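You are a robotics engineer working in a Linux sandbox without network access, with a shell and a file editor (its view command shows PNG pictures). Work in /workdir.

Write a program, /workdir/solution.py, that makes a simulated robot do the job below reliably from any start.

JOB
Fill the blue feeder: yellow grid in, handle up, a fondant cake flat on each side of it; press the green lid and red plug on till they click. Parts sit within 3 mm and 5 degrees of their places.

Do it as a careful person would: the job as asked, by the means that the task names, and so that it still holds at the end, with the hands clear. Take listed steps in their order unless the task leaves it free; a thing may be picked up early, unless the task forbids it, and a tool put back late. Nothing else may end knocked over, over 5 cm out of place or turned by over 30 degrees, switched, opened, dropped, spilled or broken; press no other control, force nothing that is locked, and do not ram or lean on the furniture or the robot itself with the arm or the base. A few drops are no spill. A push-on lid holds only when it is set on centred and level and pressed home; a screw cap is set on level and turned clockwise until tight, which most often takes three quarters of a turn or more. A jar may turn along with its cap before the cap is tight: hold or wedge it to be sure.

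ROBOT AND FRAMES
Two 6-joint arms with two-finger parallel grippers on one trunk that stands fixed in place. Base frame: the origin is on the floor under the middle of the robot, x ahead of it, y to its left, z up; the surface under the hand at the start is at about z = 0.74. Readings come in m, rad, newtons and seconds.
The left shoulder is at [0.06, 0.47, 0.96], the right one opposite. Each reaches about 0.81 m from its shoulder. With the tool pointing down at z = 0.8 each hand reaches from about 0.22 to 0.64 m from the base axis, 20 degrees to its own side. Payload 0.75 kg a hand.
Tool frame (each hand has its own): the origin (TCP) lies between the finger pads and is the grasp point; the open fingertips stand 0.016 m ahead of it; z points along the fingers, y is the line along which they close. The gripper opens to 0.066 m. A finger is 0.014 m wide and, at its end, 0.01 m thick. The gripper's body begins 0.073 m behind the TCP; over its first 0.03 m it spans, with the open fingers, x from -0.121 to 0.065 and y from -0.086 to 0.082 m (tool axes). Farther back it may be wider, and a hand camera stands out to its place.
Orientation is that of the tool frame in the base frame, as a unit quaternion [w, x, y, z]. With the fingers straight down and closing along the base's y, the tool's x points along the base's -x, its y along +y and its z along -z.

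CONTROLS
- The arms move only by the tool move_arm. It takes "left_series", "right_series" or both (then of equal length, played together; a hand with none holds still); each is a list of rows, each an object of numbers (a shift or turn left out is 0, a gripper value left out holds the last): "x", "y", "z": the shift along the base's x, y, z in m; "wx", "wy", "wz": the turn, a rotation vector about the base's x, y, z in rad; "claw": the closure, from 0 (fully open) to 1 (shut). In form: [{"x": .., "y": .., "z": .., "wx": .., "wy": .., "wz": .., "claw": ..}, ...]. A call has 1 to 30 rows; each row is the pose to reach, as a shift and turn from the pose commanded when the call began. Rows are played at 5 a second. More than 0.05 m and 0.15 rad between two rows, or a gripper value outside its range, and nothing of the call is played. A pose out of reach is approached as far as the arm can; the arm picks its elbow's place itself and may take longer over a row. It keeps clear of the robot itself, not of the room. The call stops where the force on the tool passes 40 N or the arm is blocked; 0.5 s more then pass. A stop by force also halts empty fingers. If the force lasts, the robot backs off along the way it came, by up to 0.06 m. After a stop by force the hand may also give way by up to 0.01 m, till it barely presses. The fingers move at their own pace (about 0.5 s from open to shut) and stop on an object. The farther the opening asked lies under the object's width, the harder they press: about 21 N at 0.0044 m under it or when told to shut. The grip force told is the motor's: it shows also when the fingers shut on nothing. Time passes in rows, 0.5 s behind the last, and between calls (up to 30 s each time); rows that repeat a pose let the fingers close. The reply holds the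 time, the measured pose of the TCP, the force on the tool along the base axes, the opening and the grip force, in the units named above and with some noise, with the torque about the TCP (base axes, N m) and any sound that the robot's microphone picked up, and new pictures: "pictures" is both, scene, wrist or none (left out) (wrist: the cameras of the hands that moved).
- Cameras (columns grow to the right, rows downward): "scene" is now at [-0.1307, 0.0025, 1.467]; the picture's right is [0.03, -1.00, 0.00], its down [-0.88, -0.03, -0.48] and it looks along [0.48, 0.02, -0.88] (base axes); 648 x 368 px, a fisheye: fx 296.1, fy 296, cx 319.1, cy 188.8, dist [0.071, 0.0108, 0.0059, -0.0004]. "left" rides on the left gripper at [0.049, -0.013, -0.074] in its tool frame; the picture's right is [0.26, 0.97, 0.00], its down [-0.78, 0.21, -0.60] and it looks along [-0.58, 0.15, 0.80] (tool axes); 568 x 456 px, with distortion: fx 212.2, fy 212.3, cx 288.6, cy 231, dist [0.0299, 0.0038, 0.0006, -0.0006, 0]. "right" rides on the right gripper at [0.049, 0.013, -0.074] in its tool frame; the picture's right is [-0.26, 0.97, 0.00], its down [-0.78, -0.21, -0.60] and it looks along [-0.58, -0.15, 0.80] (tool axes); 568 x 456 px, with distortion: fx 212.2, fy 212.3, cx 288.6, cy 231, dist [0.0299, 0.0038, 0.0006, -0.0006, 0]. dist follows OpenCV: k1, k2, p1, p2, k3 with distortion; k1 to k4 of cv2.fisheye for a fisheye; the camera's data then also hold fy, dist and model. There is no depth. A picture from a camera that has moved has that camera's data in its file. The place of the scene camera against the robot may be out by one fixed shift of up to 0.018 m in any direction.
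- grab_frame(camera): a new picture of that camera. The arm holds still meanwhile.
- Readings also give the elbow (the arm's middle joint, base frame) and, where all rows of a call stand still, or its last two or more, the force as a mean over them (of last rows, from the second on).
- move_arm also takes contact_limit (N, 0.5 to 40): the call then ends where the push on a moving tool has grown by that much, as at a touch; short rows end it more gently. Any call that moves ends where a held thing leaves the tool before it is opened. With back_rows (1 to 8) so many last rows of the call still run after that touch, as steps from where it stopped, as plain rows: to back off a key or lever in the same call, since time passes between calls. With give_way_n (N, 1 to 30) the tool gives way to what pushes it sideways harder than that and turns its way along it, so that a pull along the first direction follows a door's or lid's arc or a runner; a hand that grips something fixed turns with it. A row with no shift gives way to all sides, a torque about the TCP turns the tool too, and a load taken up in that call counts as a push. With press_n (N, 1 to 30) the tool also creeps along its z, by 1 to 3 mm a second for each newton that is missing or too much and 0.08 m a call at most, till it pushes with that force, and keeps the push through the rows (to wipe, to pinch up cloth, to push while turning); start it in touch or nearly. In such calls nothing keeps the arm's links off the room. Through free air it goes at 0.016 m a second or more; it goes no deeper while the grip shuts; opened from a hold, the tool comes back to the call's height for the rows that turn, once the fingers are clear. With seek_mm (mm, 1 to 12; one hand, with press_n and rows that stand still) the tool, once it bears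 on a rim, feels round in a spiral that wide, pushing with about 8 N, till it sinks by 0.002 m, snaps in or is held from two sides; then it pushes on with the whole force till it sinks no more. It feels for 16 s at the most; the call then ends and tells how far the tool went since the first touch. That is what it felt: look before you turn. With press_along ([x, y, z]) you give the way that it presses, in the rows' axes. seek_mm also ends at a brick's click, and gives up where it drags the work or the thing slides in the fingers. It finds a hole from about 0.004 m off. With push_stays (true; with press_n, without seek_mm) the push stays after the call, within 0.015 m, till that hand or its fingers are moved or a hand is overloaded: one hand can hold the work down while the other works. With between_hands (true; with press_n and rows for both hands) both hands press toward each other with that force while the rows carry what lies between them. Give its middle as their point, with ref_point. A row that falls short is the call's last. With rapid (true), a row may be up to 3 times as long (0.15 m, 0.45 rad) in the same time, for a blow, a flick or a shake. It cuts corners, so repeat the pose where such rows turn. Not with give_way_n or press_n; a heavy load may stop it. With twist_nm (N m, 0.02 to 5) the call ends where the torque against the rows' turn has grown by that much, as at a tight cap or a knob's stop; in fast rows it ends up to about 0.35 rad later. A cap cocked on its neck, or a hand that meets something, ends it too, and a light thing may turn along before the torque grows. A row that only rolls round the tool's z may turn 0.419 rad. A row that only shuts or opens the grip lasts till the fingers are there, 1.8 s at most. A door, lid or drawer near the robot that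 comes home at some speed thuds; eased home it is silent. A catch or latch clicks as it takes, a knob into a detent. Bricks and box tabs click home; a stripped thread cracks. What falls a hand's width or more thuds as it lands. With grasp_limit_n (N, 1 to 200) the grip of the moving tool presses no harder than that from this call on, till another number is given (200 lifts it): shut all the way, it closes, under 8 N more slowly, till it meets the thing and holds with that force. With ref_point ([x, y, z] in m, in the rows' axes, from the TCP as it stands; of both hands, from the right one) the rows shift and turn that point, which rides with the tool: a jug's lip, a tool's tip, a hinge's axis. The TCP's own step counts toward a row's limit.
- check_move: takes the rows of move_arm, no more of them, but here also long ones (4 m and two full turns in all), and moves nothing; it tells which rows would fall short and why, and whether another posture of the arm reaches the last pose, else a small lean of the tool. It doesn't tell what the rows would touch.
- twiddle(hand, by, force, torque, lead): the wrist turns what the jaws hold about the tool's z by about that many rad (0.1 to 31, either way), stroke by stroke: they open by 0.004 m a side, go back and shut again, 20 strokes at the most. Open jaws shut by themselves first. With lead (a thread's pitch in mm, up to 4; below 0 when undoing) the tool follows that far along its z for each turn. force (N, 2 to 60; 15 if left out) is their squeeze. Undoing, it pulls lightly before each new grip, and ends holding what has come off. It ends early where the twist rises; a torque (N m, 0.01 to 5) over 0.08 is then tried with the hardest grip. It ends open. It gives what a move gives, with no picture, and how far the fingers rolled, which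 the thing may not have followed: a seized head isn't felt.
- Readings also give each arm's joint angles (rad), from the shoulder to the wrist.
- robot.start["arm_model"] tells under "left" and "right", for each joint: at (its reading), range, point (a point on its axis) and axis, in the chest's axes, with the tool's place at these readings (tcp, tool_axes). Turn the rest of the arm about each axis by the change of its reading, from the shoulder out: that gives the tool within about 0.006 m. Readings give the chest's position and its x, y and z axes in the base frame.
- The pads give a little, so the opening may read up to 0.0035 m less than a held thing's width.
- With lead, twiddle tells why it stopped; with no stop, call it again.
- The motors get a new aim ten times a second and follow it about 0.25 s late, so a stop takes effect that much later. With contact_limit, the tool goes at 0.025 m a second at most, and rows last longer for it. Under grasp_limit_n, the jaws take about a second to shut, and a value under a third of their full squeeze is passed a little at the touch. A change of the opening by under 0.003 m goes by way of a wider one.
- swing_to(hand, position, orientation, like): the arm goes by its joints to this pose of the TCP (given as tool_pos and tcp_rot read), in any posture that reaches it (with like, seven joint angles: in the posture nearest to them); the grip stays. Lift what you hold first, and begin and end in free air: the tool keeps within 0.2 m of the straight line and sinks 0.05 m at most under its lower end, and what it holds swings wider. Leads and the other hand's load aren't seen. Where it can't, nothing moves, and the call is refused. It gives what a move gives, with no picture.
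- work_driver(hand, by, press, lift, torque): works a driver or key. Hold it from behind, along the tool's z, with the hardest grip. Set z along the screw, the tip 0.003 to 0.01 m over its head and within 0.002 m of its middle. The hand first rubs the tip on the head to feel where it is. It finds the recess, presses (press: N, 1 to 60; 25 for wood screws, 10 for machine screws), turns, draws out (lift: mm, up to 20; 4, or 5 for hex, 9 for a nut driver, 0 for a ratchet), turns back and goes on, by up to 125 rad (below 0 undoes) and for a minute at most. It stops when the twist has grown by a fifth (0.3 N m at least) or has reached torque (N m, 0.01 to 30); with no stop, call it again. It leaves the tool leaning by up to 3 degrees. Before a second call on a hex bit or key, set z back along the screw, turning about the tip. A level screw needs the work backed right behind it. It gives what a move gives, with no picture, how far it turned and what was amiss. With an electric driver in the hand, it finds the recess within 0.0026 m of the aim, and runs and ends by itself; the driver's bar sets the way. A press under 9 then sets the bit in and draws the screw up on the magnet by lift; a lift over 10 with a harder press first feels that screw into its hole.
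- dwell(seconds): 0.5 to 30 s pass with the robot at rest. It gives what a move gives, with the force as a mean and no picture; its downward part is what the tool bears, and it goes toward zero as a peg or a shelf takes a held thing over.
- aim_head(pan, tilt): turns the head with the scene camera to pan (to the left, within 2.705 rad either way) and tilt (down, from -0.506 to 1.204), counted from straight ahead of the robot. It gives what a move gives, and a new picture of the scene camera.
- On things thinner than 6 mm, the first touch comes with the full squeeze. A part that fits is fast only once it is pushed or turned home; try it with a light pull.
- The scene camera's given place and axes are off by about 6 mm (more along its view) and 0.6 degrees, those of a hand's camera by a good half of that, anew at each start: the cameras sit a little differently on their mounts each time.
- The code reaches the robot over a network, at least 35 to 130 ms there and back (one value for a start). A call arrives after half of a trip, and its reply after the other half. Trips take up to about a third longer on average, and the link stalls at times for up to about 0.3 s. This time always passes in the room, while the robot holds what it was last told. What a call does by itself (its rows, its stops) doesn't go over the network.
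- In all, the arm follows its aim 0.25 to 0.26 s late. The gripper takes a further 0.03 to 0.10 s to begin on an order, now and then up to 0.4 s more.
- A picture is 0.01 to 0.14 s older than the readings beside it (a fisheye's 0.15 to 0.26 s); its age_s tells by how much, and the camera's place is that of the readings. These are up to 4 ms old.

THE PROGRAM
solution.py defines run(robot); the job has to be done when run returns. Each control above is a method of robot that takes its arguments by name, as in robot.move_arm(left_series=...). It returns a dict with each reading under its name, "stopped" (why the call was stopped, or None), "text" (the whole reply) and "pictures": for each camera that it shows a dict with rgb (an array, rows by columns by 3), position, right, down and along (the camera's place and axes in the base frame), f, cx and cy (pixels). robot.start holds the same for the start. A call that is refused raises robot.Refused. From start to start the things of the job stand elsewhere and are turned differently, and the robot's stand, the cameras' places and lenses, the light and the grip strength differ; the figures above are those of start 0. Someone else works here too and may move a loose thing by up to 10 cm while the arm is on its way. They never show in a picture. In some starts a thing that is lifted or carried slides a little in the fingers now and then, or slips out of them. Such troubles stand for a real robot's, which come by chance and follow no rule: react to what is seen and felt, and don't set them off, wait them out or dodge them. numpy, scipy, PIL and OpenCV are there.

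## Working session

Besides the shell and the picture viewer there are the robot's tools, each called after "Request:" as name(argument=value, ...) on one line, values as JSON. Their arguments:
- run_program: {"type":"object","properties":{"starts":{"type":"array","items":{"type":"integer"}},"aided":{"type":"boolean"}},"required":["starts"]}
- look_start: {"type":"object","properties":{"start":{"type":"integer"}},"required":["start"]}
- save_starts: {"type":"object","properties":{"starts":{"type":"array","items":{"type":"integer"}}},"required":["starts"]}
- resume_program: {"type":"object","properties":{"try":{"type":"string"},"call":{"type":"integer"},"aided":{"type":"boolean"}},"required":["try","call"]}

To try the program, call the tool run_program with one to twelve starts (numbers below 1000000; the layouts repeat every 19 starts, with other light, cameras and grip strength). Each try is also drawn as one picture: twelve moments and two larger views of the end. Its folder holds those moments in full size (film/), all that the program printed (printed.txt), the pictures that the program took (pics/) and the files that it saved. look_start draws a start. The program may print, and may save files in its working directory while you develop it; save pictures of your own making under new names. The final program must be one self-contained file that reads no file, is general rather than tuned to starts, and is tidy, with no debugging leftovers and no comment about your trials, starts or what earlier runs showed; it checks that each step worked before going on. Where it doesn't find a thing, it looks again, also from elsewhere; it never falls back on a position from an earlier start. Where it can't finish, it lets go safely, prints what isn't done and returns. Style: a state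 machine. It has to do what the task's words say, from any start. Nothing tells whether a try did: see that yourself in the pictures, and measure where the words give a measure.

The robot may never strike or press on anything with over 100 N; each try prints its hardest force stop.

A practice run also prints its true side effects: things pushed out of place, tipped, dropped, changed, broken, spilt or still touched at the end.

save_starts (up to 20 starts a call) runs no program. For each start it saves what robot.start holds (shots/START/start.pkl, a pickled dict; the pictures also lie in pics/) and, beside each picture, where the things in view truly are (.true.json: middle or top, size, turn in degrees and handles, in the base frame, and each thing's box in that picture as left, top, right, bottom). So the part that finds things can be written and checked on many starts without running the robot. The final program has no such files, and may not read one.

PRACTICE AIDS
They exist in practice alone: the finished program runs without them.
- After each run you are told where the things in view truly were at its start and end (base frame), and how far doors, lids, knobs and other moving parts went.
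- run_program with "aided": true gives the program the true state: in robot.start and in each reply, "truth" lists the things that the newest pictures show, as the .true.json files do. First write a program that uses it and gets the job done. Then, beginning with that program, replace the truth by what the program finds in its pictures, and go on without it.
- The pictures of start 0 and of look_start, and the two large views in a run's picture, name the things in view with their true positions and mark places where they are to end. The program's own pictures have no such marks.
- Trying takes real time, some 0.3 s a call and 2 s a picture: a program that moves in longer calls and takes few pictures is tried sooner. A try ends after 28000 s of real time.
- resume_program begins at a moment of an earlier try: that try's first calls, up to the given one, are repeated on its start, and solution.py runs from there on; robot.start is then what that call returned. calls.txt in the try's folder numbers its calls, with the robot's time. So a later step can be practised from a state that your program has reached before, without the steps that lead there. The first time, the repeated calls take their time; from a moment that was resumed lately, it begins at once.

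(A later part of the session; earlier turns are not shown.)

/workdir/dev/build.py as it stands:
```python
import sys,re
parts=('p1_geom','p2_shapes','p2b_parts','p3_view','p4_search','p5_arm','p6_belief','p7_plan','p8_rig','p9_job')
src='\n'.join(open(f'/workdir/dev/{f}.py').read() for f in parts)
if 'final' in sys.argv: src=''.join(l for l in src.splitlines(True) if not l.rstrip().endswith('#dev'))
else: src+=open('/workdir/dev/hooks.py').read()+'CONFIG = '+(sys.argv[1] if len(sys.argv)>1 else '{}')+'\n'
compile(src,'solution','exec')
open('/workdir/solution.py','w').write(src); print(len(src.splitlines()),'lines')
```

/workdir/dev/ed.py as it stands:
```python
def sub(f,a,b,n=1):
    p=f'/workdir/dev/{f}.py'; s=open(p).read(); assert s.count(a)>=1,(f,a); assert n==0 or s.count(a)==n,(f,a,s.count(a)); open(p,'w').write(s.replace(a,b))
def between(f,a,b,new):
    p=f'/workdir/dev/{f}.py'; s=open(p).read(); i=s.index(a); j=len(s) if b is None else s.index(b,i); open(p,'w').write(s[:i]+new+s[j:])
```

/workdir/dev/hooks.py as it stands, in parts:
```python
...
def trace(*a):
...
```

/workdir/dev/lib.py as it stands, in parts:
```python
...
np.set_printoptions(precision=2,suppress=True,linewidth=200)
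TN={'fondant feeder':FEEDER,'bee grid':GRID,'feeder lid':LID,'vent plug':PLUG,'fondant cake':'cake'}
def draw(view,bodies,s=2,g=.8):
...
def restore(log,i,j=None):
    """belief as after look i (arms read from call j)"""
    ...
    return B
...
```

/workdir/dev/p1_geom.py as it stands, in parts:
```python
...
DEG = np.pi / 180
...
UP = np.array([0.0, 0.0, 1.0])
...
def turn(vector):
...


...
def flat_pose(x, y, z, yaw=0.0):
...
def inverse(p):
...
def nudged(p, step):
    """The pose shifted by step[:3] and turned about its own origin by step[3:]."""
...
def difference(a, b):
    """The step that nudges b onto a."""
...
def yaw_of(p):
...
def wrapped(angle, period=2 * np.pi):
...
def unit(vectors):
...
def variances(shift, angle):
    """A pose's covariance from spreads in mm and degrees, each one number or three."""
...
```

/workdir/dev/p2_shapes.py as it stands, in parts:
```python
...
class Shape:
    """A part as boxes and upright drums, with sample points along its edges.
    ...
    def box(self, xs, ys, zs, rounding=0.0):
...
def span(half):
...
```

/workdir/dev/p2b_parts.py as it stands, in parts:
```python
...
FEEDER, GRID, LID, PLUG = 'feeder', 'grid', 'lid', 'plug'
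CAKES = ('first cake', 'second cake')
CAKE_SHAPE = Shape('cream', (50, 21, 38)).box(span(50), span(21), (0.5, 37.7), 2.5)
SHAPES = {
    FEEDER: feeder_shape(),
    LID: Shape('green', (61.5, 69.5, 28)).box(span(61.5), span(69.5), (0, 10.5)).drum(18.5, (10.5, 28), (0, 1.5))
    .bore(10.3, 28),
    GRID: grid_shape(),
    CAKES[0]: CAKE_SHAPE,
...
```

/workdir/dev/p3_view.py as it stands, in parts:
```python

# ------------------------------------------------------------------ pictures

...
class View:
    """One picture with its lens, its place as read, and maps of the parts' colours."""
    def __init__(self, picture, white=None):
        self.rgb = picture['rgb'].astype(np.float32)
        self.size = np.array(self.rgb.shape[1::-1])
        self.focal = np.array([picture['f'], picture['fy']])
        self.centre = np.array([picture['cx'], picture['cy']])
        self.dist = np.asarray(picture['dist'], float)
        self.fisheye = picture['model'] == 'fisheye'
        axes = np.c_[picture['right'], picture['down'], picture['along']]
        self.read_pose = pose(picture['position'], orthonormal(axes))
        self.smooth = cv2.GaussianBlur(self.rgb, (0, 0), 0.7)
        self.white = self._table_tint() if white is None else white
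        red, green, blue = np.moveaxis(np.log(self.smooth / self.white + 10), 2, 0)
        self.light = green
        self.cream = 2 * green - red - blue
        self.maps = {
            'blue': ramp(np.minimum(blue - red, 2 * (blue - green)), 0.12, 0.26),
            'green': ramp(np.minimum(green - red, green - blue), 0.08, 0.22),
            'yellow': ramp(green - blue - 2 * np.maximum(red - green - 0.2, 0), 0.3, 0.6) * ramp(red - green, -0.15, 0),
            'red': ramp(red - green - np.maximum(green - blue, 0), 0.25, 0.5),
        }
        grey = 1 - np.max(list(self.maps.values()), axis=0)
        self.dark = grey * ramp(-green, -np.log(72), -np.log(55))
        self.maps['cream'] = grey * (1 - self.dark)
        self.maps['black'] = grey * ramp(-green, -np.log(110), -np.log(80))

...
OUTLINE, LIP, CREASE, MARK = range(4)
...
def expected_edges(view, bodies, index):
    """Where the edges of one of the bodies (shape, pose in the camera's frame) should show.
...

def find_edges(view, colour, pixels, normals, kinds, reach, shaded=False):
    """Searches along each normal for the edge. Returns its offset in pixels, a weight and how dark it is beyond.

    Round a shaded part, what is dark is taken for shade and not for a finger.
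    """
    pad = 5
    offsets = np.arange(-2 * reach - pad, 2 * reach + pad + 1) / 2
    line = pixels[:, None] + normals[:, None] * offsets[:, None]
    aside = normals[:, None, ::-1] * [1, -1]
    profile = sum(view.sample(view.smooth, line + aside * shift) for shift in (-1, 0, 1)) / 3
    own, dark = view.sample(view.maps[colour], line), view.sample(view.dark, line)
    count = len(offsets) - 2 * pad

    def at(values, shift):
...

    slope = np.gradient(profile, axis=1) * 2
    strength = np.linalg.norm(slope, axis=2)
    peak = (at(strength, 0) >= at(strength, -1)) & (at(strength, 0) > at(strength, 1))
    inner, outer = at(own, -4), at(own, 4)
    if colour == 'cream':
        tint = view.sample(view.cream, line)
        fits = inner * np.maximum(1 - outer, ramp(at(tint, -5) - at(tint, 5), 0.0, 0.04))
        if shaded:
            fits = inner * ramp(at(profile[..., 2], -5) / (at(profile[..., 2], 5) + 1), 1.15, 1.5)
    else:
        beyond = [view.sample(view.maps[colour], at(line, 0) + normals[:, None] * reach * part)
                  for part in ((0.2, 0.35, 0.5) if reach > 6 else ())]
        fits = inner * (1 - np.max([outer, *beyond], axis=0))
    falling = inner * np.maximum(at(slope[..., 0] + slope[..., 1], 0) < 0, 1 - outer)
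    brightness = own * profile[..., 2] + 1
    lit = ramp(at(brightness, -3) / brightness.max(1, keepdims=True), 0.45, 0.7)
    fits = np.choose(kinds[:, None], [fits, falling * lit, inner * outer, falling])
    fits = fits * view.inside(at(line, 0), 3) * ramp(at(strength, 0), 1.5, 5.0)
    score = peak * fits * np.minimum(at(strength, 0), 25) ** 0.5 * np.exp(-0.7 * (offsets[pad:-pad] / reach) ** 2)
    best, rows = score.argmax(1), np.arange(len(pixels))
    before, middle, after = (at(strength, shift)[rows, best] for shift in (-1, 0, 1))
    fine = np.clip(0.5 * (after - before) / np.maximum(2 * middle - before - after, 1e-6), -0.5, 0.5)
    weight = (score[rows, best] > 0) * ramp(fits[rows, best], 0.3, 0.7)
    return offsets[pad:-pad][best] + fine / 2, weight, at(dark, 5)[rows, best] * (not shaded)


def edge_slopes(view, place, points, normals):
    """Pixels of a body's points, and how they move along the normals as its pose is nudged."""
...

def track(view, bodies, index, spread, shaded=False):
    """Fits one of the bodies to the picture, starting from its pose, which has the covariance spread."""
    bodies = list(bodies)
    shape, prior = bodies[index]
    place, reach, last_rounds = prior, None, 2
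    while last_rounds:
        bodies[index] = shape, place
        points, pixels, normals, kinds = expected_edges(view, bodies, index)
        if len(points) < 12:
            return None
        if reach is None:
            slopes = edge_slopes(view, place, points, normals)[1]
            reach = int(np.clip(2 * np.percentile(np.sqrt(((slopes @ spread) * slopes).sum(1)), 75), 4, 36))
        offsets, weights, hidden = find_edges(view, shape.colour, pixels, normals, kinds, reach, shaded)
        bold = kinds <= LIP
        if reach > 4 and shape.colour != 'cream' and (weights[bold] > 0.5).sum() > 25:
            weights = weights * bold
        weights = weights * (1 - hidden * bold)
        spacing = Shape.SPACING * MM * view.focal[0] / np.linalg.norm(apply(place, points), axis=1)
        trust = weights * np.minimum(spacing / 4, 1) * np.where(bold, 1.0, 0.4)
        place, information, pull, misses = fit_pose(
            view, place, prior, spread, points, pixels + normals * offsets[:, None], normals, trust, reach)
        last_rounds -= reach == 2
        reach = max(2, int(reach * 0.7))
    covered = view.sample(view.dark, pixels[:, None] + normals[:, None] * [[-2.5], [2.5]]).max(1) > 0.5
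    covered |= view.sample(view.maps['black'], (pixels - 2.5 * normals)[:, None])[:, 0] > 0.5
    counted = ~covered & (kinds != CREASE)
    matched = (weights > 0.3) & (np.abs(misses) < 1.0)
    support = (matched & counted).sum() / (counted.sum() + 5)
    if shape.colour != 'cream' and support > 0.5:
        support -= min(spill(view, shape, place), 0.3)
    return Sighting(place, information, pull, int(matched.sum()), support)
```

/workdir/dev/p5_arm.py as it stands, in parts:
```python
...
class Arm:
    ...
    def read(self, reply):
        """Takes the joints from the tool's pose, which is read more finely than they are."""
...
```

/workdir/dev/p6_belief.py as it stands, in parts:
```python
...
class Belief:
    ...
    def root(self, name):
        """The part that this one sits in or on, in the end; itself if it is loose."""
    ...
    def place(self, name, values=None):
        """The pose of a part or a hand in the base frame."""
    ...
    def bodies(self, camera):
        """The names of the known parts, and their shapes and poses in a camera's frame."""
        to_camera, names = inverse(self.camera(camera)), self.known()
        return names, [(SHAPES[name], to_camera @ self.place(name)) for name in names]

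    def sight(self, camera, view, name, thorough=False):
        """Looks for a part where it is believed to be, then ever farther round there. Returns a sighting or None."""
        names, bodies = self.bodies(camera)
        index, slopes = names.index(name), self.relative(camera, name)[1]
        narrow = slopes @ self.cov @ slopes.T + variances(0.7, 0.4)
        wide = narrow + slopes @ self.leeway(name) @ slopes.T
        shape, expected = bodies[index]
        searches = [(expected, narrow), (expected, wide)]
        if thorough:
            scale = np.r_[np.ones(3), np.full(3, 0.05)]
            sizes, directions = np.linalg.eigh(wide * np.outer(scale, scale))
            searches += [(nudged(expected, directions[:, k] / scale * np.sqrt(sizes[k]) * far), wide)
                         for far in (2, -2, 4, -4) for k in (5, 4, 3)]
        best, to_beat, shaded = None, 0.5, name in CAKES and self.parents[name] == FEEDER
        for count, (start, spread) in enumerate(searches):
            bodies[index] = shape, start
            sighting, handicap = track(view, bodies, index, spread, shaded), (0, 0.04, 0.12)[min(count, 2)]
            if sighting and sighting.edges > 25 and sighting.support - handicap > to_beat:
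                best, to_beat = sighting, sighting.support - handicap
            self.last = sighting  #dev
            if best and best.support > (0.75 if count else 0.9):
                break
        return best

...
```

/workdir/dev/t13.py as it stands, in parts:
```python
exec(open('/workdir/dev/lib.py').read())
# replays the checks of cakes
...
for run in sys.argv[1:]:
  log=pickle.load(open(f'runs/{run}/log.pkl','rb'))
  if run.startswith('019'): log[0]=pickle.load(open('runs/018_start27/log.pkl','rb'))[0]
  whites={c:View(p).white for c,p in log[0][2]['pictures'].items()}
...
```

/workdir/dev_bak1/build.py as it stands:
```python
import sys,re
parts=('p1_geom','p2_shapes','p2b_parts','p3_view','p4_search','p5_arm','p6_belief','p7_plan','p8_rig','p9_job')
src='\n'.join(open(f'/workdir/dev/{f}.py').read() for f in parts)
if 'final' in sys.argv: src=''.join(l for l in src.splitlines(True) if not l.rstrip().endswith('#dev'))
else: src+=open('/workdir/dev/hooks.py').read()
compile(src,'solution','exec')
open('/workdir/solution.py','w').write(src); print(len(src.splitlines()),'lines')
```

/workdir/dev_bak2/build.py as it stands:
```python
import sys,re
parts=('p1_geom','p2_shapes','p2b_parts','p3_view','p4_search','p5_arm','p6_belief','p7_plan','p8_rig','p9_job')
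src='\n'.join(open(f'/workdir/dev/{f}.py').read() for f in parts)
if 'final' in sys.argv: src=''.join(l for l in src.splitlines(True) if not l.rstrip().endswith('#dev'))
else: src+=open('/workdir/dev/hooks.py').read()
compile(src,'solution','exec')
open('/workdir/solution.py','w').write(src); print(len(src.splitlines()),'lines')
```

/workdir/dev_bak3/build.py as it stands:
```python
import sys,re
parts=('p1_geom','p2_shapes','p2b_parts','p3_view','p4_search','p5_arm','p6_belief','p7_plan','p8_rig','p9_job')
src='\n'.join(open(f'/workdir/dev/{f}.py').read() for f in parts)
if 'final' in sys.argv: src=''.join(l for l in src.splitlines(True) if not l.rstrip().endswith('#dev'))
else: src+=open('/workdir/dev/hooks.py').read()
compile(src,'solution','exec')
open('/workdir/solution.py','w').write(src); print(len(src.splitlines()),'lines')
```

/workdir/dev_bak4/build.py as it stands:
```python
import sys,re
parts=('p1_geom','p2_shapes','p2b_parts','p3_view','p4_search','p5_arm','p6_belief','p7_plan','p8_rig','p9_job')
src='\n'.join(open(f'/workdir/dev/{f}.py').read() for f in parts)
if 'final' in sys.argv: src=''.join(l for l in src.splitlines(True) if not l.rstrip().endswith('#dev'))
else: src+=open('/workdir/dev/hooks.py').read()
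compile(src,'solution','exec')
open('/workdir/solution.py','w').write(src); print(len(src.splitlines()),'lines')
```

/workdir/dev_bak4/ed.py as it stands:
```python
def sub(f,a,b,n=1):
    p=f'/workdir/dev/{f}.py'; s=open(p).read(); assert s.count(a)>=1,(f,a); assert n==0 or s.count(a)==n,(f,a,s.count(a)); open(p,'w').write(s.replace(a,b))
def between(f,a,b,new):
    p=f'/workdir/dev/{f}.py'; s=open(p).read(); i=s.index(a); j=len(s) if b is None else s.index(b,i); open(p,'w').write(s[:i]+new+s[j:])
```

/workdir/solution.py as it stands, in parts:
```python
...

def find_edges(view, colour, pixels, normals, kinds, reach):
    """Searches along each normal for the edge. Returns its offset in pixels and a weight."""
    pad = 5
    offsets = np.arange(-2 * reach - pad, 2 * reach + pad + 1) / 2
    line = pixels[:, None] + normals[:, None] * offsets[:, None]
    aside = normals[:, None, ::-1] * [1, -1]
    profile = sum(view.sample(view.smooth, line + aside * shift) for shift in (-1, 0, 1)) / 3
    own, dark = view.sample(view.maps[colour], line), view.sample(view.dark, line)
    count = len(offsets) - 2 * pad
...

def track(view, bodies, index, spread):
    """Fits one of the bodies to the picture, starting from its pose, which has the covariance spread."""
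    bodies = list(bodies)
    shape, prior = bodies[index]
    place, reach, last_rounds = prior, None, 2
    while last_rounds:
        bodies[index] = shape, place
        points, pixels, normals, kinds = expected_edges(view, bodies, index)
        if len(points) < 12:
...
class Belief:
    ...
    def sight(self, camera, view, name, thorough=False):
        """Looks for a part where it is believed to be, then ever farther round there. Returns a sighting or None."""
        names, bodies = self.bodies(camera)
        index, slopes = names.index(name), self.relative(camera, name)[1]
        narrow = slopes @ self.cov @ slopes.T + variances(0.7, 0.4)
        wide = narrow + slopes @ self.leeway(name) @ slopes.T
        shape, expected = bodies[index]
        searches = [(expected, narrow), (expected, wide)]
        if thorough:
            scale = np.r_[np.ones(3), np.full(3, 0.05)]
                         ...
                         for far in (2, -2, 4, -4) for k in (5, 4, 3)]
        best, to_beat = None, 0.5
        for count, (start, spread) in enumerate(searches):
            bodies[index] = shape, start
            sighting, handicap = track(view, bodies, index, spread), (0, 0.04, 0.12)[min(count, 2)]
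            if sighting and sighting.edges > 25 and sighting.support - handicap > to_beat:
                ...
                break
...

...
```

```bash
cd /workdir && cat > dev/t16.py <<'EOF'
exec(open('/workdir/dev/lib.py').read())
# per-camera estimates of seated cakes against the truth
def note(*a): pass
E={}
exec(__import__('os').environ.get('PATCH',''))
for run in sys.argv[1:]:
  log=pickle.load(open(f'runs/{run}/log.pkl','rb'))
  if run.startswith('019'): log[0]=pickle.load(open('runs/018_start27/log.pkl','rb'))[0]
  whites={c:View(p).white for c,p in log[0][2]['pictures'].items()}
  for i,(_,kw,rep,ex) in enumerate(log):
    names=ex.get('names',())
    if len(names)!=2 or names[0]!=FEEDER or names[1] not in CAKES or not rep.get('truth'): continue
    cake=names[1]; B=restore(log,i)
    if B.parents[cake]!=FEEDER or (run.startswith('019') and i not in (1,4,41,43,65,67,84,86,107)): continue
    inh=B.values[cake]; seat=flat_pose(0,np.sign(inh[1,3])*.0315,.0067,np.round(yaw_of(inh)/np.pi)*np.pi)
    T=rep['truth']; h=[t for t in T if t['name']=='fondant feeder'][0]; mine=yaw_of(B.place(FEEDER)); yaw=mine+wrapped(h['yaw']*DEG-mine,np.pi)
    tr=min((turn(-UP*yaw)@(np.array(p['centre'])-h['centre'])-seat[:3,3] for p in T if 'cake' in p['name']),key=lambda o:np.hypot(*o[:2]))
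    out=''
    for c in ex['bodies']:
        v=View(rep['pictures'][c],whites[c]); n,bodies=B.bodies(c); k=n.index(FEEDER)
        f=track(v,bodies,k,variances(2,1))
        if not f: continue
        fp=f.place; R=np.kron(np.eye(2),fp[:3,:3]); j=n.index(cake)
        for m in n:
            if B.root(m)==FEEDER: bodies[n.index(m)]=SHAPES[m],fp@inverse(B.place(FEEDER))@B.place(m)
        bodies[j]=SHAPES[cake],fp@nudged(seat,np.r_[tr[:2],0,0,0,0])
        s=track(v,bodies,j,R@variances((2.5,2.5,.01),(.01,.01,2))@R.T,True)
        if not s: continue
        d=(difference(inverse(fp)@s.place,seat)[:2]-tr[:2])*1e3; eye=(inverse(fp)[:3,3]-seat[:3,3])
        kind='s' if c=='scene' else 'top' if unit(eye)[2]>.75 else 'side'
        E.setdefault(kind,[]).append(np.r_[d,d@unit(eye[:2])]); out+=f' | {kind} {d} eye {(eye*1e3).round()} {s.support:.2f}/{s.edges}'
    print(run[-10:],i,tr[:2]*1e3,out)
for k,e in E.items(): e=np.array(e); print(k,'rms',np.sqrt((e**2).mean(0)),'mean toward eye',e[:,2].mean())
EOF
python3 dev/t16.py 016_start22 017_start21 018_start27 018_start29 018_start34 019_start27 020_start38
```

```text
16_start22 149 [1.  0.5]  | top [ 0.85 -0.72] eye [-72. -13. 168.] 0.59/56 | side [-0.09 -0.43] eye [193. 104. 197.] 0.91/76 | s [0.94 0.52] eye [-106. -473.  747.] 0.78/48
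16_start22 221 [-1.   0.5]  | top [ 0.72 -0.29] eye [-87. -10. 147.] 0.88/57 | side [-2.07  0.4 ] eye [ 134. -154.  216.] 0.88/50 | s [0.77 1.03] eye [-109. -536.  746.] 0.79/52
17_start21 97 [-1.56  0.48]  | top [-0.31 -0.67] eye [ 74.  13. 173.] 0.69/63 | side [ 1.95 -2.15] eye [-120.  187.  182.] 0.88/47 | s [ 0.16 -0.43] eye [ -3. 618. 731.] 0.91/63
17_start21 152 [-0.44 -0.51]  | top [-0.07  0.18] eye [ 91.  12. 141.] 0.86/58 | top [ 2.22 -1.74] eye [-133.  130.  214.] 0.86/79 | s [ 0.34 -1.42] eye [ -1. 679. 732.] 0.81/56
18_start27 88 [-1.16 -0.51]  | side [ 1.9  -1.04] eye [-125.  186.  193.] 0.88/47 | s [0.39 0.01] eye [-86. 610. 736.] 0.88/42 | top [0.56 0.1 ] eye [ 65.   9. 172.] 0.66/73
18_start29 91 [2.54 0.54]  | side [ 0.63 -2.23] eye [-117.  189.  192.] 0.88/61 | s [-0.21 -1.94] eye [-76. 422. 736.] 0.61/40 | top [-1.47 -0.43] eye [ 51.  14. 200.] 0.76/80
18_start29 130 [0.44 0.51]  | side [ 1.49 -1.57] eye [-56. 216. 174.] 0.87/38 | s [0.47 0.38] eye [-76. 368. 732.] 0.61/14 | top [0.64 0.37] eye [ 46.  15. 200.] 0.86/90
18_start34 235 [-1.73 -1.4 ]  | side [2.25 1.25] eye [-175. -139.  196.] 0.91/58 | s [0.54 0.06] eye [ -1. 454. 747.] 0.77/53 | top [ 0.77 -0.  ] eye [ 67.  19. 181.] 0.88/104
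18_start34 273 [-0.25  1.09]  | top [ 1.62 -0.22] eye [-121. -109.  185.] 0.90/59 | s [ 0.22 -1.41] eye [ -2. 517. 748.] 0.81/61 | top [ 0.6  -0.55] eye [-11. -17. 212.] 0.93/93
19_start27 1 [-0.83  0.37]  | side [ 1.89 -2.75] eye [-122.  180.  178.] 0.89/56 | s [ 0.58 -0.84] eye [-90. 676. 735.] 0.81/41 | top [ 0.29 -0.3 ] eye [ 78.  12. 144.] 0.75/60
19_start27 4 [-0.83  0.37]  | side [ 1.97 -2.84] eye [-122.  180.  178.] 0.89/60 | s [ 0.4  -0.89] eye [-91. 676. 735.] 0.79/39 | top [-0.19 -0.45] eye [ 77.   9. 124.] 0.76/66
19_start27 41 [4.16 0.72]  | side [ 0.59 -2.02] eye [-122.  180.  176.] 0.88/64 | s [-0.09 -0.38] eye [-90. 676. 734.] 0.37/29 | top [-5.    0.53] eye [ 75.  13. 118.] 0.88/70
19_start27 43 [4.16 0.72]  | side [ 0.47 -2.08] eye [-122.  180.  176.] 0.87/63 | s [-0.12 -0.22] eye [-90. 677. 734.] 0.39/29 | top [-1.39  0.3 ] eye [ 80.  12. 117.] 0.75/50
19_start27 65 [3.74 6.7 ]  | side [ 1.47 -2.48] eye [-122.  180.  176.] 0.91/62 | s [-0.05 -0.68] eye [-91. 677. 733.] 0.47/28 | top [-0.21 -0.23] eye [ 76.  14. 121.] 0.75/52
19_start27 67 [3.74 6.7 ]  | side [ 1.44 -2.38] eye [-122.  180.  176.] 0.89/61 | s [-0.04 -0.59] eye [-90. 678. 733.] 0.34/28 | top [-0.62 -0.19] eye [ 83.  16. 116.] 0.61/42
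19_start27 84 [-0.39  8.42]  | side [ 1.35 -2.54] eye [-122.  180.  176.] 0.89/48 | s [ 0.1  -0.33] eye [-90. 678. 732.] 0.70/34 | top [ 1.49 -0.46] eye [ 78.  23. 113.] 0.60/53
19_start27 86 [-0.39  8.42]  | side [ 1.31 -2.53] eye [-122.  180.  176.] 0.90/48 | s [ 0.14 -0.91] eye [-90. 678. 732.] 0.77/39 | top [-1.01 -0.25] eye [ 82.  17. 117.] 0.83/54
19_start27 107 [1.88 4.57]  | side [ 1.71 -2.19] eye [-122.  180.  176.] 0.87/52 | s [ 0.08 -0.14] eye [-90. 679. 731.] 0.67/37 | top [-0.55 -0.13] eye [ 82.  14. 117.] 0.69/49
20_start38 52 [-4.41  1.74]  | side [ 0.93 -1.98] eye [-118.  176.  199.] 0.90/51 | s [ 0.68 -1.35] eye [-108.  499.  738.] 0.89/51 | top [-0.42  0.01] eye [ 73.  12. 190.] 0.63/81
20_start38 95 [-1.55  3.1 ]  | side [ 1.24 -1.86] eye [-118.  176.  202.] 0.89/53 | s [ 1.04 -1.33] eye [-108.  498.  739.] 0.89/51 | top [-0.13  0.06] eye [-49. -14. 173.] 0.86/65
20_start38 151 [1.06 0.87]  | side [ 0.91 -0.97] eye [-140.  178.  178.] 0.90/47 | s [-0.12 -0.11] eye [-108.  443.  737.] 0.81/40 | top [-0.58 -0.29] eye [-40.  -8. 191.] 0.89/91
top rms [1.39 0.51 1.37] mean toward eye -0.527008700497862
side rms [1.47 2.01 2.43] mean toward eye -2.316819562023619
s rms [0.46 0.89 0.92] mean toward eye -0.7058918734267441
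```

```bash
cd /workdir && R="016_start22 017_start21 018_start27 018_start29 018_start34 019_start27 020_start38"
cat > /tmp/pa.sh <<'EOF'
run() { echo "== $1 $2 $3"; PATCH="
_fe=find_edges
def find_edges(*a):
    o,w,h=_fe(*a); return o-$1*(len(a)>6 and a[6]),w,h
SHAPES[CAKES[0]]=SHAPES[CAKES[1]]=Shape('cream',(50,21,38)).box(span(50),span(21),(.5,$3),$2)
" python3 dev/t16.py $R > /tmp/o_$1_$2_$3.txt; tail -3 /tmp/o_$1_$2_$3.txt; grep -oE "top \[[^]]*\] eye \[[^]]*\] [0-9.]+" /tmp/o_$1_$2_$3.txt | awk '{s+=$NF} END {print "top support",s/NR}'; }
EOF
. /tmp/pa.sh; (run 0.5 2.5 37.7; run 0.8 2.5 38.0; run 0 1.0 38) > /tmp/a1.txt & (run 0.5 1.5 38; run 0.3 2.0 38.5; run 0.6 2.5 38.5) > /tmp/a2.txt; wait; cat /tmp/a1.txt /tmp/a2.txt
```

```text
== 0.5 2.5 37.7
top rms [1.2  0.51 1.18] mean toward eye -0.21118965207936533
side rms [0.86 1.22 1.39] mean toward eye -1.1797563769797181
s rms [0.48 0.73 0.76] mean toward eye 0.545936387432936
top support 0.651739
== 0.8 2.5 38.0
top rms [1.21 0.65 1.21] mean toward eye 0.2179553498623832
side rms [0.63 0.63 0.7 ] mean toward eye 0.012556897719601312
s rms [0.82 1.39 1.46] mean toward eye 1.3650151805307105
top support 0.591739
== 0 1.0 38
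top rms [1.24 0.58 1.23] mean toward eye 0.2876533921303937
side rms [0.66 0.84 0.91] mean toward eye -0.6084228274250435
s rms [0.38 0.55 0.56] mean toward eye -0.10753472379865806
top support 0.703478
== 0.5 1.5 38
top rms [1.31 0.67 1.33] mean toward eye 0.3874488966569116
side rms [0.66 0.62 0.71] mean toward eye 0.13112945755841734
s rms [0.57 1.08 1.12] mean toward eye 0.9921352611641548
top support 0.617826
== 0.3 2.0 38.5
top rms [1.33 0.62 1.33] mean toward eye 0.5340246338704961
side rms [0.63 0.61 0.67] mean toward eye 0.0880822820999151
s rms [0.38 0.79 0.81] mean toward eye 0.5992896361123803
top support 0.632174
== 0.6 2.5 38.5
top rms [1.3  0.66 1.32] mean toward eye 0.48153099365146823
side rms [0.73 0.64 0.78] mean toward eye 0.34788194631556546
s rms [0.66 1.21 1.27] mean toward eye 1.1493575322828193
top support 0.618261
```

```bash
cd /workdir && cat > dev/t17.py <<'EOF'
exec(open('/workdir/dev/lib.py').read())
# residuals of the seated cakes' edges at the true pose, by the slope of the outline
def note(*a): pass
E={}
SH=Shape('cream',(50,21,38)).box(span(50),span(21),(0,38),0)
SHAPES[CAKES[0]]=SHAPES[CAKES[1]]=SH
for run in sys.argv[1:]:
  log=pickle.load(open(f'runs/{run}/log.pkl','rb'))
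  if run.startswith('019'): log[0]=pickle.load(open('runs/018_start27/log.pkl','rb'))[0]
  whites={c:View(p).white for c,p in log[0][2]['pictures'].items()}
  for i,(_,kw,rep,ex) in enumerate(log):
    names=ex.get('names',())
    if len(names)!=2 or names[0]!=FEEDER or names[1] not in CAKES or not rep.get('truth'): continue
    cake=names[1]; B=restore(log,i)
    if B.parents[cake]!=FEEDER or (run.startswith('019') and i not in (1,41,65,84,107)): continue
    inh=B.values[cake]; seat=flat_pose(0,np.sign(inh[1,3])*.0315,.0067,np.round(yaw_of(inh)/np.pi)*np.pi)
    T=rep['truth']; h=[t for t in T if t['name']=='fondant feeder'][0]; mine=yaw_of(B.place(FEEDER)); yaw=mine+wrapped(h['yaw']*DEG-mine,np.pi)
    tr=min((turn(-UP*yaw)@(np.array(p['centre'])-h['centre'])-seat[:3,3] for p in T if 'cake' in p['name']),key=lambda o:np.hypot(*o[:2]))
    for c in ex['bodies']:
        v=View(rep['pictures'][c],whites[c]); n,bodies=B.bodies(c); k=n.index(FEEDER)
        f=track(v,bodies,k,variances(2,1))
        if not f: continue
        fp=f.place; j=n.index(cake)
        for m in n:
            if B.root(m)==FEEDER: bodies[n.index(m)]=SHAPES[m],fp@inverse(B.place(FEEDER))@B.place(m)
        P=fp@nudged(seat,np.r_[tr[:2],0,0,0,0]); bodies[j]=SH,P
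        pts,px,nn,kinds=expected_edges(v,bodies,j)
        if not len(pts): continue
        off,w,_=find_edges(v,'cream',px,nn,kinds,4,True)
        _,sl=edge_slopes(v,P,pts,nn); g=sl[:,:3]@P[:3,:3]; mm=off/np.linalg.norm(g,axis=1)*1e3; a=unit(g)
        for p,m,ww,aa,kk in zip(pts,mm,w,a,kinds):
            if ww>.5 and kk==OUTLINE and p[2]>.037:
                E.setdefault(('s' if c=='scene' else 'top' if unit(inverse(P)[:3,3])[2]>.75 else 'side','long' if abs(p[1])>.0209 else 'end',int(np.arcsin(aa[2])/DEG//15*15)),[]).append(m)
for k,e in sorted(E.items()): print(k,len(e),np.percentile(e,[25,50,75]))
EOF
python3 dev/t17.py 016_start22 017_start21 018_start27 018_start29 018_start34 019_start27 020_start38
```

```text
('s', 'end', -15) 4 [-2.48 -1.81 -0.59]
('s', 'end', 0) 235 [-0.67 -0.11  0.55]
('s', 'long', 15) 9 [-9.82 -7.96 -5.91]
('s', 'long', 30) 377 [-1.08 -0.28  0.35]
('s', 'long', 45) 113 [-0.99 -0.25  0.11]
('side', 'end', -15) 1 [-0.69 -0.69 -0.69]
('side', 'end', 30) 5 [0.25 0.26 0.27]
('side', 'end', 45) 185 [-0.6  -0.12  0.11]
('side', 'long', 30) 64 [-1.01 -0.75 -0.66]
('side', 'long', 45) 394 [-0.3   0.04  0.22]
('side', 'long', 60) 33 [-0.47 -0.37 -0.19]
('top', 'end', 0) 65 [-1.17 -0.15  0.39]
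('top', 'end', 15) 14 [-0.49 -0.44 -0.38]
('top', 'end', 30) 125 [-1.52 -1.1  -0.79]
('top', 'end', 45) 111 [-1.36 -1.01 -0.13]
('top', 'long', 0) 715 [-1.11 -0.65 -0.13]
('top', 'long', 15) 260 [-1.09 -0.72 -0.5 ]
('top', 'long', 30) 66 [-1.4  -0.84  0.19]
```

```bash
cd /workdir && cat > /tmp/e6.py <<'EOF'
exec(open('/workdir/dev/ed.py').read())
sub('p3_view', "def find_edges(view, colour, pixels, normals, kinds, reach, shaded=False):", "def find_edges(view, colour, pixels, normals, kinds, reach):")
sub('p3_view', '''Returns its offset in pixels, a weight and how dark it is beyond.

    Round a shaded part, what is dark is taken for shade and not for a finger.
    """''', '''Returns its offset in pixels, a weight and whether a hand is beyond."""''')
sub('p3_view', """        if shaded:
            fits = inner""", """    elif colour == 'pale':
        dark = 0 * dark
        fits = inner""")
sub('p3_view', "weight, at(dark, 5)[rows, best] * (not shaded)", "weight, at(dark, 5)[rows, best]")
sub('p3_view', "def track(view, bodies, index, spread, shaded=False):", "def track(view, bodies, index, spread):")
sub('p3_view', "kinds, reach, shaded)", "kinds, reach)")
sub('p3_view', "self.maps['cream'] = grey * (1 - self.dark)", "self.maps['cream'] = self.maps['pale'] = grey * (1 - self.dark)")
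sub('p3_view', "if reach > 4 and shape.colour != 'cream' and", "if reach > 4 and coloured and")
sub('p3_view', "if shape.colour != 'cream' and support > 0.5:", "if coloured and support > 0.5:")
sub('p3_view', "    place, reach, last_rounds = prior, None, 2\n", "    place, reach, last_rounds, coloured = prior, None, 2, shape.colour not in ('cream', 'pale')\n")
sub('p6_belief', "        best, to_beat, shaded = None, 0.5, name in CAKES and self.parents[name] == FEEDER\n", "        best, to_beat = None, 0.5\n")
sub('p6_belief', "track(view, bodies, index, spread, shaded), (0, 0.04", "track(view, bodies, index, spread), (0, 0.04")
sub('p6_belief', """        return names, [(SHAPES[name], to_camera @ self.place(name)) for name in names]""", """        shapes = [CAKE_IN_SHADE if name in CAKES and self.parents[name] == FEEDER else SHAPES[name] for name in names]
        return names, [(shape, to_camera @ self.place(name)) for name, shape in zip(names, shapes)]""")
sub('p2b_parts', "SHAPES = {", "CAKE_IN_SHADE = Shape('pale', (50, 21, 38)).box(span(49.4), span(20.35), (0, 38.5))  # as it shows inside the feeder\nSHAPES = {")
EOF
python3 /tmp/e6.py; python3 dev/t13.py 016_start22 017_start21 018_start27 018_start29 018_start34 019_start27 020_start38; grep -n -A14 "== mend" runs/020_start38/trace.txt | cut -c1-400
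```

```text
016_start22 149 [1.2 0.1 -0.4 -0.0 -0.1 0.3] [1.  0.5] [ 0.23 -0.38] l:firs 0.87/68/6  r:firs 0.90/75/4  s:firs 0.81/47/1
016_start22 221 [-1.7 0.5 -0.0 0.1 0.1 0.0] [-1.   0.5] [-0.66  0.03] l:seco 0.90/56/1  r:seco 0.87/79/5  s:seco 0.79/49/2
017_start21 97 [-1.4 -0.1 -0.3 0.1 -0.1 0.9] [-1.56  0.48] [ 0.2  -0.59] l:firs 0.85/75/7  r:firs 0.90/45/0  s:firs 0.91/61/0
017_start21 152 [1.0 -0.5 -0.0 -0.1 -0.1 -0.6] [-0.44 -0.51] [1.4  0.05] l:seco 0.87/56/1  r:seco 0.87/73/3  s:seco 0.80/52/0
018_start27 88 [-0.3 -0.2 -0.3 0.0 -0.2 -0.1] [-1.16 -0.51] [0.91 0.28] r:firs 0.90/45/0  s:firs 0.87/40/0  l:firs 0.83/79/5
018_start29 91 [2.3 0.2 -0.1 0.0 0.1 0.5] [2.54 0.54] [-0.25 -0.32] r:firs 0.87/52/1  s:firs 0.70/41/1  l:firs 0.86/84/2
018_start29 130 [1.5 1.1 -0.1 0.0 -0.0 0.2] [0.44 0.51] [1.04 0.55] r:seco 0.87/38/0  s:seco 0.55/13/-1  l:seco 0.89/88/1
018_start34 235 [-0.7 -1.4 -0.1 0.0 -0.2 -0.2] [-1.73 -1.4 ] [ 1.02 -0.01] r:seco 0.90/52/1  s:seco 0.75/50/0  l:seco 0.87/102/2
018_start34 273 [0.2 0.1 -0.2 -0.0 0.0 0.1] [-0.25  1.09] [ 0.42 -1.02] r:firs 0.90/55/0  s:firs 0.83/60/0  l:firs 0.94/90/2
019_start27 1 [0.1 -0.1 -0.3 -0.0 0.1 -0.4] [-0.83  0.37] [ 0.95 -0.47] r:seco 0.90/50/0  s:seco 0.81/40/0  l:seco 0.94/73/6
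019_start27 4 [-0.8 -0.0 -0.3 0.0 -0.0 -0.4] [-0.83  0.37] [ 0.06 -0.38] r:seco 0.90/49/0  s:seco 0.82/39/0  l:seco 0.90/78/8
019_start27 41 [2.1 1.5 0.0 0.0 0.3 -0.6] [4.16 0.72] [-2.09  0.8 ] r:seco 0.85/60/2  s:seco 0.31/26/-1  l:seco 0.90/67/9
019_start27 43 [3.1 1.2 -0.2 0.0 0.2 -0.5] [4.16 0.72] [-1.05  0.49] r:seco 0.88/60/2  s:seco 0.32/26/-1  l:seco 0.92/65/7
019_start27 65 [3.2 5.5 -0.1 0.0 0.1 -0.5] [3.74 6.7 ] [-0.58 -1.22] r:seco 0.88/58/8  s:seco 0.46/26/-1  l:seco 0.85/70/51
019_start27 67 [3.1 5.5 -0.1 0.0 0.1 -0.5] [3.74 6.7 ] [-0.61 -1.19] r:seco 0.87/58/8  s:seco 0.34/26/-1  l:seco 0.90/62/41
019_start27 84 [-0.8 6.7 -0.2 0.1 0.1 -0.8] [-0.39  8.42] [-0.45 -1.74] r:seco 0.89/46/9  s:seco 0.78/29/0  l:seco 0.81/75/44
019_start27 86 [-0.9 6.8 -0.2 0.1 0.2 -0.8] [-0.39  8.42] [-0.48 -1.63] r:seco 0.90/46/9  s:seco 0.81/37/0  l:seco 0.89/79/45
019_start27 107 [1.6 4.9 -0.2 -0.0 0.2 0.2] [1.88 4.57] [-0.27  0.32] r:seco 0.86/49/4  s:seco 0.69/36/1  l:seco 0.82/57/8
020_start38 52 [-4.4 1.5 -0.2 -0.0 -0.1 0.1] [-4.41  1.74] [ 0.02 -0.23] r:firs 0.88/49/4  s:firs 0.89/48/0  l:firs 0.93/89/4
020_start38 95 [-1.5 2.7 -0.1 -0.0 0.2 0.6] [-1.55  3.1 ] [ 0.09 -0.39] r:firs 0.88/50/2  s:firs 0.91/48/0  l:firs 0.84/60/5
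020_start38 151 [0.2 0.7 -0.2 0.0 -0.0 -0.2] [1.06 0.87] [-0.89 -0.2 ] r:seco 0.89/45/0  s:seco 0.77/36/0  l:seco 0.93/90/2
[0.82 0.76]
55: 52 == mend first cake
56- 57    see r:feed 0.97/217/2  s:feed 0.92/148/1  l:feed 0.91/137/0
57- 64    steer 0.2/22 0.8/22 0.4/19 0.3/15 1.0/10 0.7/6 0.4/3 0.3/1 [0.3 0.3 0.6 -0.7 -0.9 -0.0]
58- 65    press 6 [-0.8, 1.1, 13.8] [0.3719, 0.0483, 0.8025]
59- 92    steer 5.0/-10 2.4/-10 2.0/-10 2.0/-10 2.1/-10 2.1/-10 2.1/-10 1.9/-10 1.9/-10 1.5/-10 1.6/-10 1.6/-10 1.5/-10 3.0/-10 2.8/-10 2.6/-10 2.6/-10 3.3/-10 3.0/-10 3.2/-10 3.2/-10 3.1/-10 3.1/-10 2.5/-10 2.3/-10 2.3/-10 2.2/-10 0.9/-10 [0.4 0.1 -10.3 0.3 1.1 0.1]
60- 94 == check first cake
61- 95    see r:feed 0.94/226/0  r:firs 0.89/53/1  s:feed 0.90/155/1  s:firs 0.91/50/0  l:feed 0.79/136/0  l:firs 0.57/23/-1
62- 95 FINAL offset first cake [-0.1 1.1 -0.0 -0.0 0.0 0.5] TRUE -1.6 3.1 z766 yaw1 feeder [340, 56, 767]
63- 95 == choose first cake
64- 95 plan second cake left 0.0 tilt 0
65- 95 == approach second cake
66- 99    see l:seco 0.84/83/2
67- 99 == reach second cake
68-101    see l:seco 0.79/78/2
69-104    steer 0.4/9 0.7/5 0.4/0 [-0.2 0.6 0.4 0.3 -0.1 0.0]
```

```bash
cd /workdir && python3 dev/build.py "{'drops':{'grid':['any'],'cake':['any'],'lid':['any'],'plug':['any']}}"; cat > dev/tr.sh <<'EOF'
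#!/bin/bash
# brief trace of a run
grep -E "DROP|TROUBLE|TEXT|FINAL|searched|plan |Traceback|Error|== (mend|set_down|give_up|inspect)" /workdir/runs/$1/trace.txt | cut -c1-${2:-200}
EOF
chmod +x dev/tr.sh
```

```text
1916 lines
```

Request:
run_program(starts=[41,43,44], aided=true)

```text
start 41: the program ran to its end; ended at 534 s after 247 calls; force stops 0; side effects: none; picture: runs/021_start41/film.png
truly, at the start (base frame, m): fondant feeder middle [0.383, -0.11, 0.767], turned -90.0 degrees; bee grid middle [0.432, 0.067, 0.762], turned 0.0 degrees; fondant cake middle [0.394, 0.173, 0.759], turned 2.0 degrees; fondant cake middle [0.4, 0.311, 0.759], turned -171.0 degrees; feeder lid middle [0.382, -0.25, 0.754], turned -93.0 degrees; vent plug middle [0.46, -0.363, 0.751], turned -169.0 degrees; marker pen middle [0.58, -0.02, 0.749], turned -82.0 degrees; silicone spatula middle [0.61, 0.21, 0.746], turned -86.0 degrees
truly, at the end (base frame, m): fondant feeder middle [0.382, -0.112, 0.767], turned -90.0 degrees; feeder lid middle [0.382, -0.112, 0.8], turned -90.0 degrees; vent plug middle [0.398, -0.262, 0.751], turned -86.0 degrees; kitchen scale tare button middle [0.314, -0.54, 0.759], slid to -0.0 (shut 0.0, open 0.002); kitchen scale middle [0.39, -0.485, 0.749], turned -90.0 degrees; wire bow middle [0.598, 0.55, 0.75], turned -90.0 degrees; bottom wax paper sheet middle [0.662, -0.347, 0.74]
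truly, parts that move: kitchen scale tare button slides from 0 (shut) to 2 (open) mm: -0 at the start, -0 to -0 on the way, -0 at the end; opened carton left flap turns from 0 (shut) to 150 (open) degrees: -0 at the start, -0 to -0 on the way, -0 at the end; opened carton front flap turns from 0 (shut) to 150 (open) degrees: -0 at the start, -0 to -0 on the way, -0 at the end
lower: dropped for the test
carry: dropped for the test
align: dropped for the test
lower: dropped for the test
carry: dropped for the test
choose: no hand can take the plug to its place
choose: no hand can take the plug to its place
Not done: the plug is not in its place
t 533.9  grid [0.8 -0.8 0.6 -0.0 0.0 0.0] TRUE 1.0 -0.0 z767 yaw0 feeder [383, -110, 767];  first cake [0.7 0.2 -0.2 -0.0 0.1 -0.2] TRUE 1.0 0.5 z766 yaw0 feeder [383, -110, 767];  second cake [-2.8 -0.9 -0.3 -0.1 -0.0 0.1] TRUE -2.0 -0.5 z766 yaw1 feeder [383, -110, 767];  second cake [-0.3 -0.3 -0.4 -0.1 -0.1 -0.2] TRUE 1.0 0.5 z766 yaw0 feeder [383, -110, 767];  lid [-0.2 -0.6 2.2 -0.1 -0.0 0.1] TRUE 0.0 0.0 z800 yaw0 feeder [382, -112, 767]

start 43: the program ran to its end; ended at 588 s after 254 calls; force stops 0; side effects: none; picture: runs/021_start43/film.png
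truly, at the start (base frame, m): fondant feeder middle [0.478, 0.01, 0.767], turned -98.0 degrees; bee grid middle [0.492, 0.149, 0.762], turned -90.0 degrees; fondant cake middle [0.557, 0.332, 0.759], turned 92.0 degrees; fondant cake middle [0.458, 0.385, 0.759], turned 77.0 degrees; feeder lid middle [0.447, -0.153, 0.754], turned -92.0 degrees; vent plug middle [0.588, -0.132, 0.751], turned 100.0 degrees; silicone spatula middle [0.66, 0.31, 0.746], turned -86.0 degrees; marker pen middle [0.63, 0.08, 0.749], turned -82.0 degrees
truly, at the end (base frame, m): fondant feeder middle [0.478, 0.01, 0.767], turned -98.0 degrees; feeder lid middle [0.478, 0.01, 0.8], turned -98.0 degrees; vent plug middle [0.615, -0.121, 0.751], turned -18.0 degrees; kitchen scale tare button middle [0.364, -0.44, 0.759], slid to -0.0 (shut 0.0, open 0.002); kitchen scale middle [0.44, -0.385, 0.749], turned -90.0 degrees; wire bow middle [0.648, 0.65, 0.75], turned -90.0 degrees
truly, parts that move: kitchen scale tare button slides from 0 (shut) to 2 (open) mm: -0 at the start, -0 to -0 on the way, -0 at the end; opened carton front flap turns from 0 (shut) to 150 (open) degrees: -0 at the start, -0 to -0 on the way, -0 at the end; opened carton left flap turns from 0 (shut) to 150 (open) degrees: -0 at the start, -0 to -0 on the way, -0 at the end; opened carton right flap turns from 0 (shut) to 150 (open) degrees: -0 at the start, -0 to -0 on the way, -0 at the end
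lower: dropped for the test
carry: dropped for the test
align: dropped for the test
align: dropped for the test
carry: dropped for the test
choose: no hand can take the plug to its place
choose: no hand can take the plug to its place
Not done: the plug is not in its place
t 587.6  grid [0.4 -0.3 0.8 -0.1 0.0 0.2] TRUE 0.0 0.0 z767 yaw0 feeder [478, 10, 767];  first cake [0.6 -0.8 -0.4 0.1 0.1 -0.3] TRUE -0.2 -1.2 z766 yaw0 feeder [478, 10, 767];  second cake [-0.1 1.5 -0.2 -0.0 0.0 -0.6] TRUE -0.9 2.1 z766 yaw-1 feeder [478, 10, 767];  second cake [0.0 -0.9 -0.2 -0.0 0.1 -0.7] TRUE -0.5 -0.9 z766 yaw-1 feeder [478, 10, 767];  lid [0.1 0.2 0.3 -0.2 0.0 -0.3] TRUE 0.0 0.0 z800 yaw0 feeder [478, 10, 767]

start 44: the program ran to its end; ended at 726 s after 374 calls; force stops 0; side effects: none; picture: runs/021_start44/film.png
truly, at the start (base frame, m): fondant feeder middle [0.391, 0.103, 0.767], turned -104.0 degrees; bee grid middle [0.381, 0.271, 0.762], turned -90.0 degrees; fondant cake middle [0.414, 0.38, 0.759], turned -171.0 degrees; fondant cake middle [0.522, 0.236, 0.759], turned -88.0 degrees; feeder lid middle [0.426, -0.051, 0.754], turned -88.0 degrees; vent plug middle [0.33, -0.16, 0.751], turned -42.0 degrees; kitchen scale middle [0.39, -0.285, 0.749], turned -90.0 degrees; silicone spatula middle [0.61, 0.41, 0.746], turned -86.0 degrees; marker pen middle [0.58, 0.18, 0.749], turned -82.0 degrees; kitchen scale tare button middle [0.314, -0.34, 0.759], slid to -0.0 (shut 0.0, open 0.002); top wax paper sheet middle [0.664, -0.143, 0.741]; middle wax paper sheet middle [0.663, -0.145, 0.741]; bottom wax paper sheet middle [0.662, -0.147, 0.74]
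truly, at the end (base frame, m): fondant feeder middle [0.39, 0.098, 0.767], turned -104.0 degrees; feeder lid middle [0.39, 0.098, 0.8], turned -104.0 degrees; vent plug middle [0.39, 0.098, 0.817], turned 96.0 degrees; kitchen scale tare button middle [0.314, -0.34, 0.759], slid to -0.0 (shut 0.0, open 0.002); kitchen scale middle [0.39, -0.285, 0.749], turned -90.0 degrees; wire bow middle [0.598, 0.75, 0.75], turned -90.0 degrees; silicone spatula middle [0.61, 0.41, 0.746], turned -86.0 degrees
truly, parts that move: kitchen scale tare button slides from 0 (shut) to 2 (open) mm: -0 at the start, -0 to -0 on the way, -0 at the end; opened carton front flap turns from 0 (shut) to 150 (open) degrees: -0 at the start, -0 to -0 on the way, -0 at the end; opened carton left flap turns from 0 (shut) to 150 (open) degrees: -0 at the start, -0 to -0 on the way, -0 at the end
carry: dropped for the test
align: dropped for the test
carry: dropped for the test
carry: dropped for the test
align: dropped for the test
lower: the plug has caught on the lid
lower: the plug has caught on the lid
press: the plug didn't click
recover: the plug isn't where it was
recover: the plug isn't where it was
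approach: the plug isn't where it was
The feeder is filled and shut.
t 726.0  grid [0.1 -0.6 0.6 0.2 -0.1 -0.2] TRUE 0.2 -1.0 z767 yaw-1 feeder [391, 103, 767];  first cake [-0.5 5.5 -0.3 0.0 0.0 -0.3] TRUE -0.7 5.5 z766 yaw-1 feeder [391, 103, 767];  first cake [1.4 0.4 -0.1 -0.0 -0.0 -0.1] TRUE 0.5 0.7 z766 yaw0 feeder [391, 103, 767];  second cake [-3.1 -5.1 -0.1 -0.0 -0.0 3.7] TRUE -3.7 -4.7 z766 yaw3 feeder [390, 102, 767];  second cake [0.7 1.0 -0.1 0.0 -0.1 1.0] TRUE 0.4 0.3 z766 yaw1 feeder [389, 102, 767];  lid [-0.6 0.5 1.1 -0.4 -0.2 -0.6] TRUE 0.0 0.0 z800 yaw-1 feeder [392, 102, 767];  plug [-0.3 0.0 -1.0 -0.0 0.2 0.0] TRUE 0.0 0.0 z817 yaw20 feeder [390, 98, 800]
```

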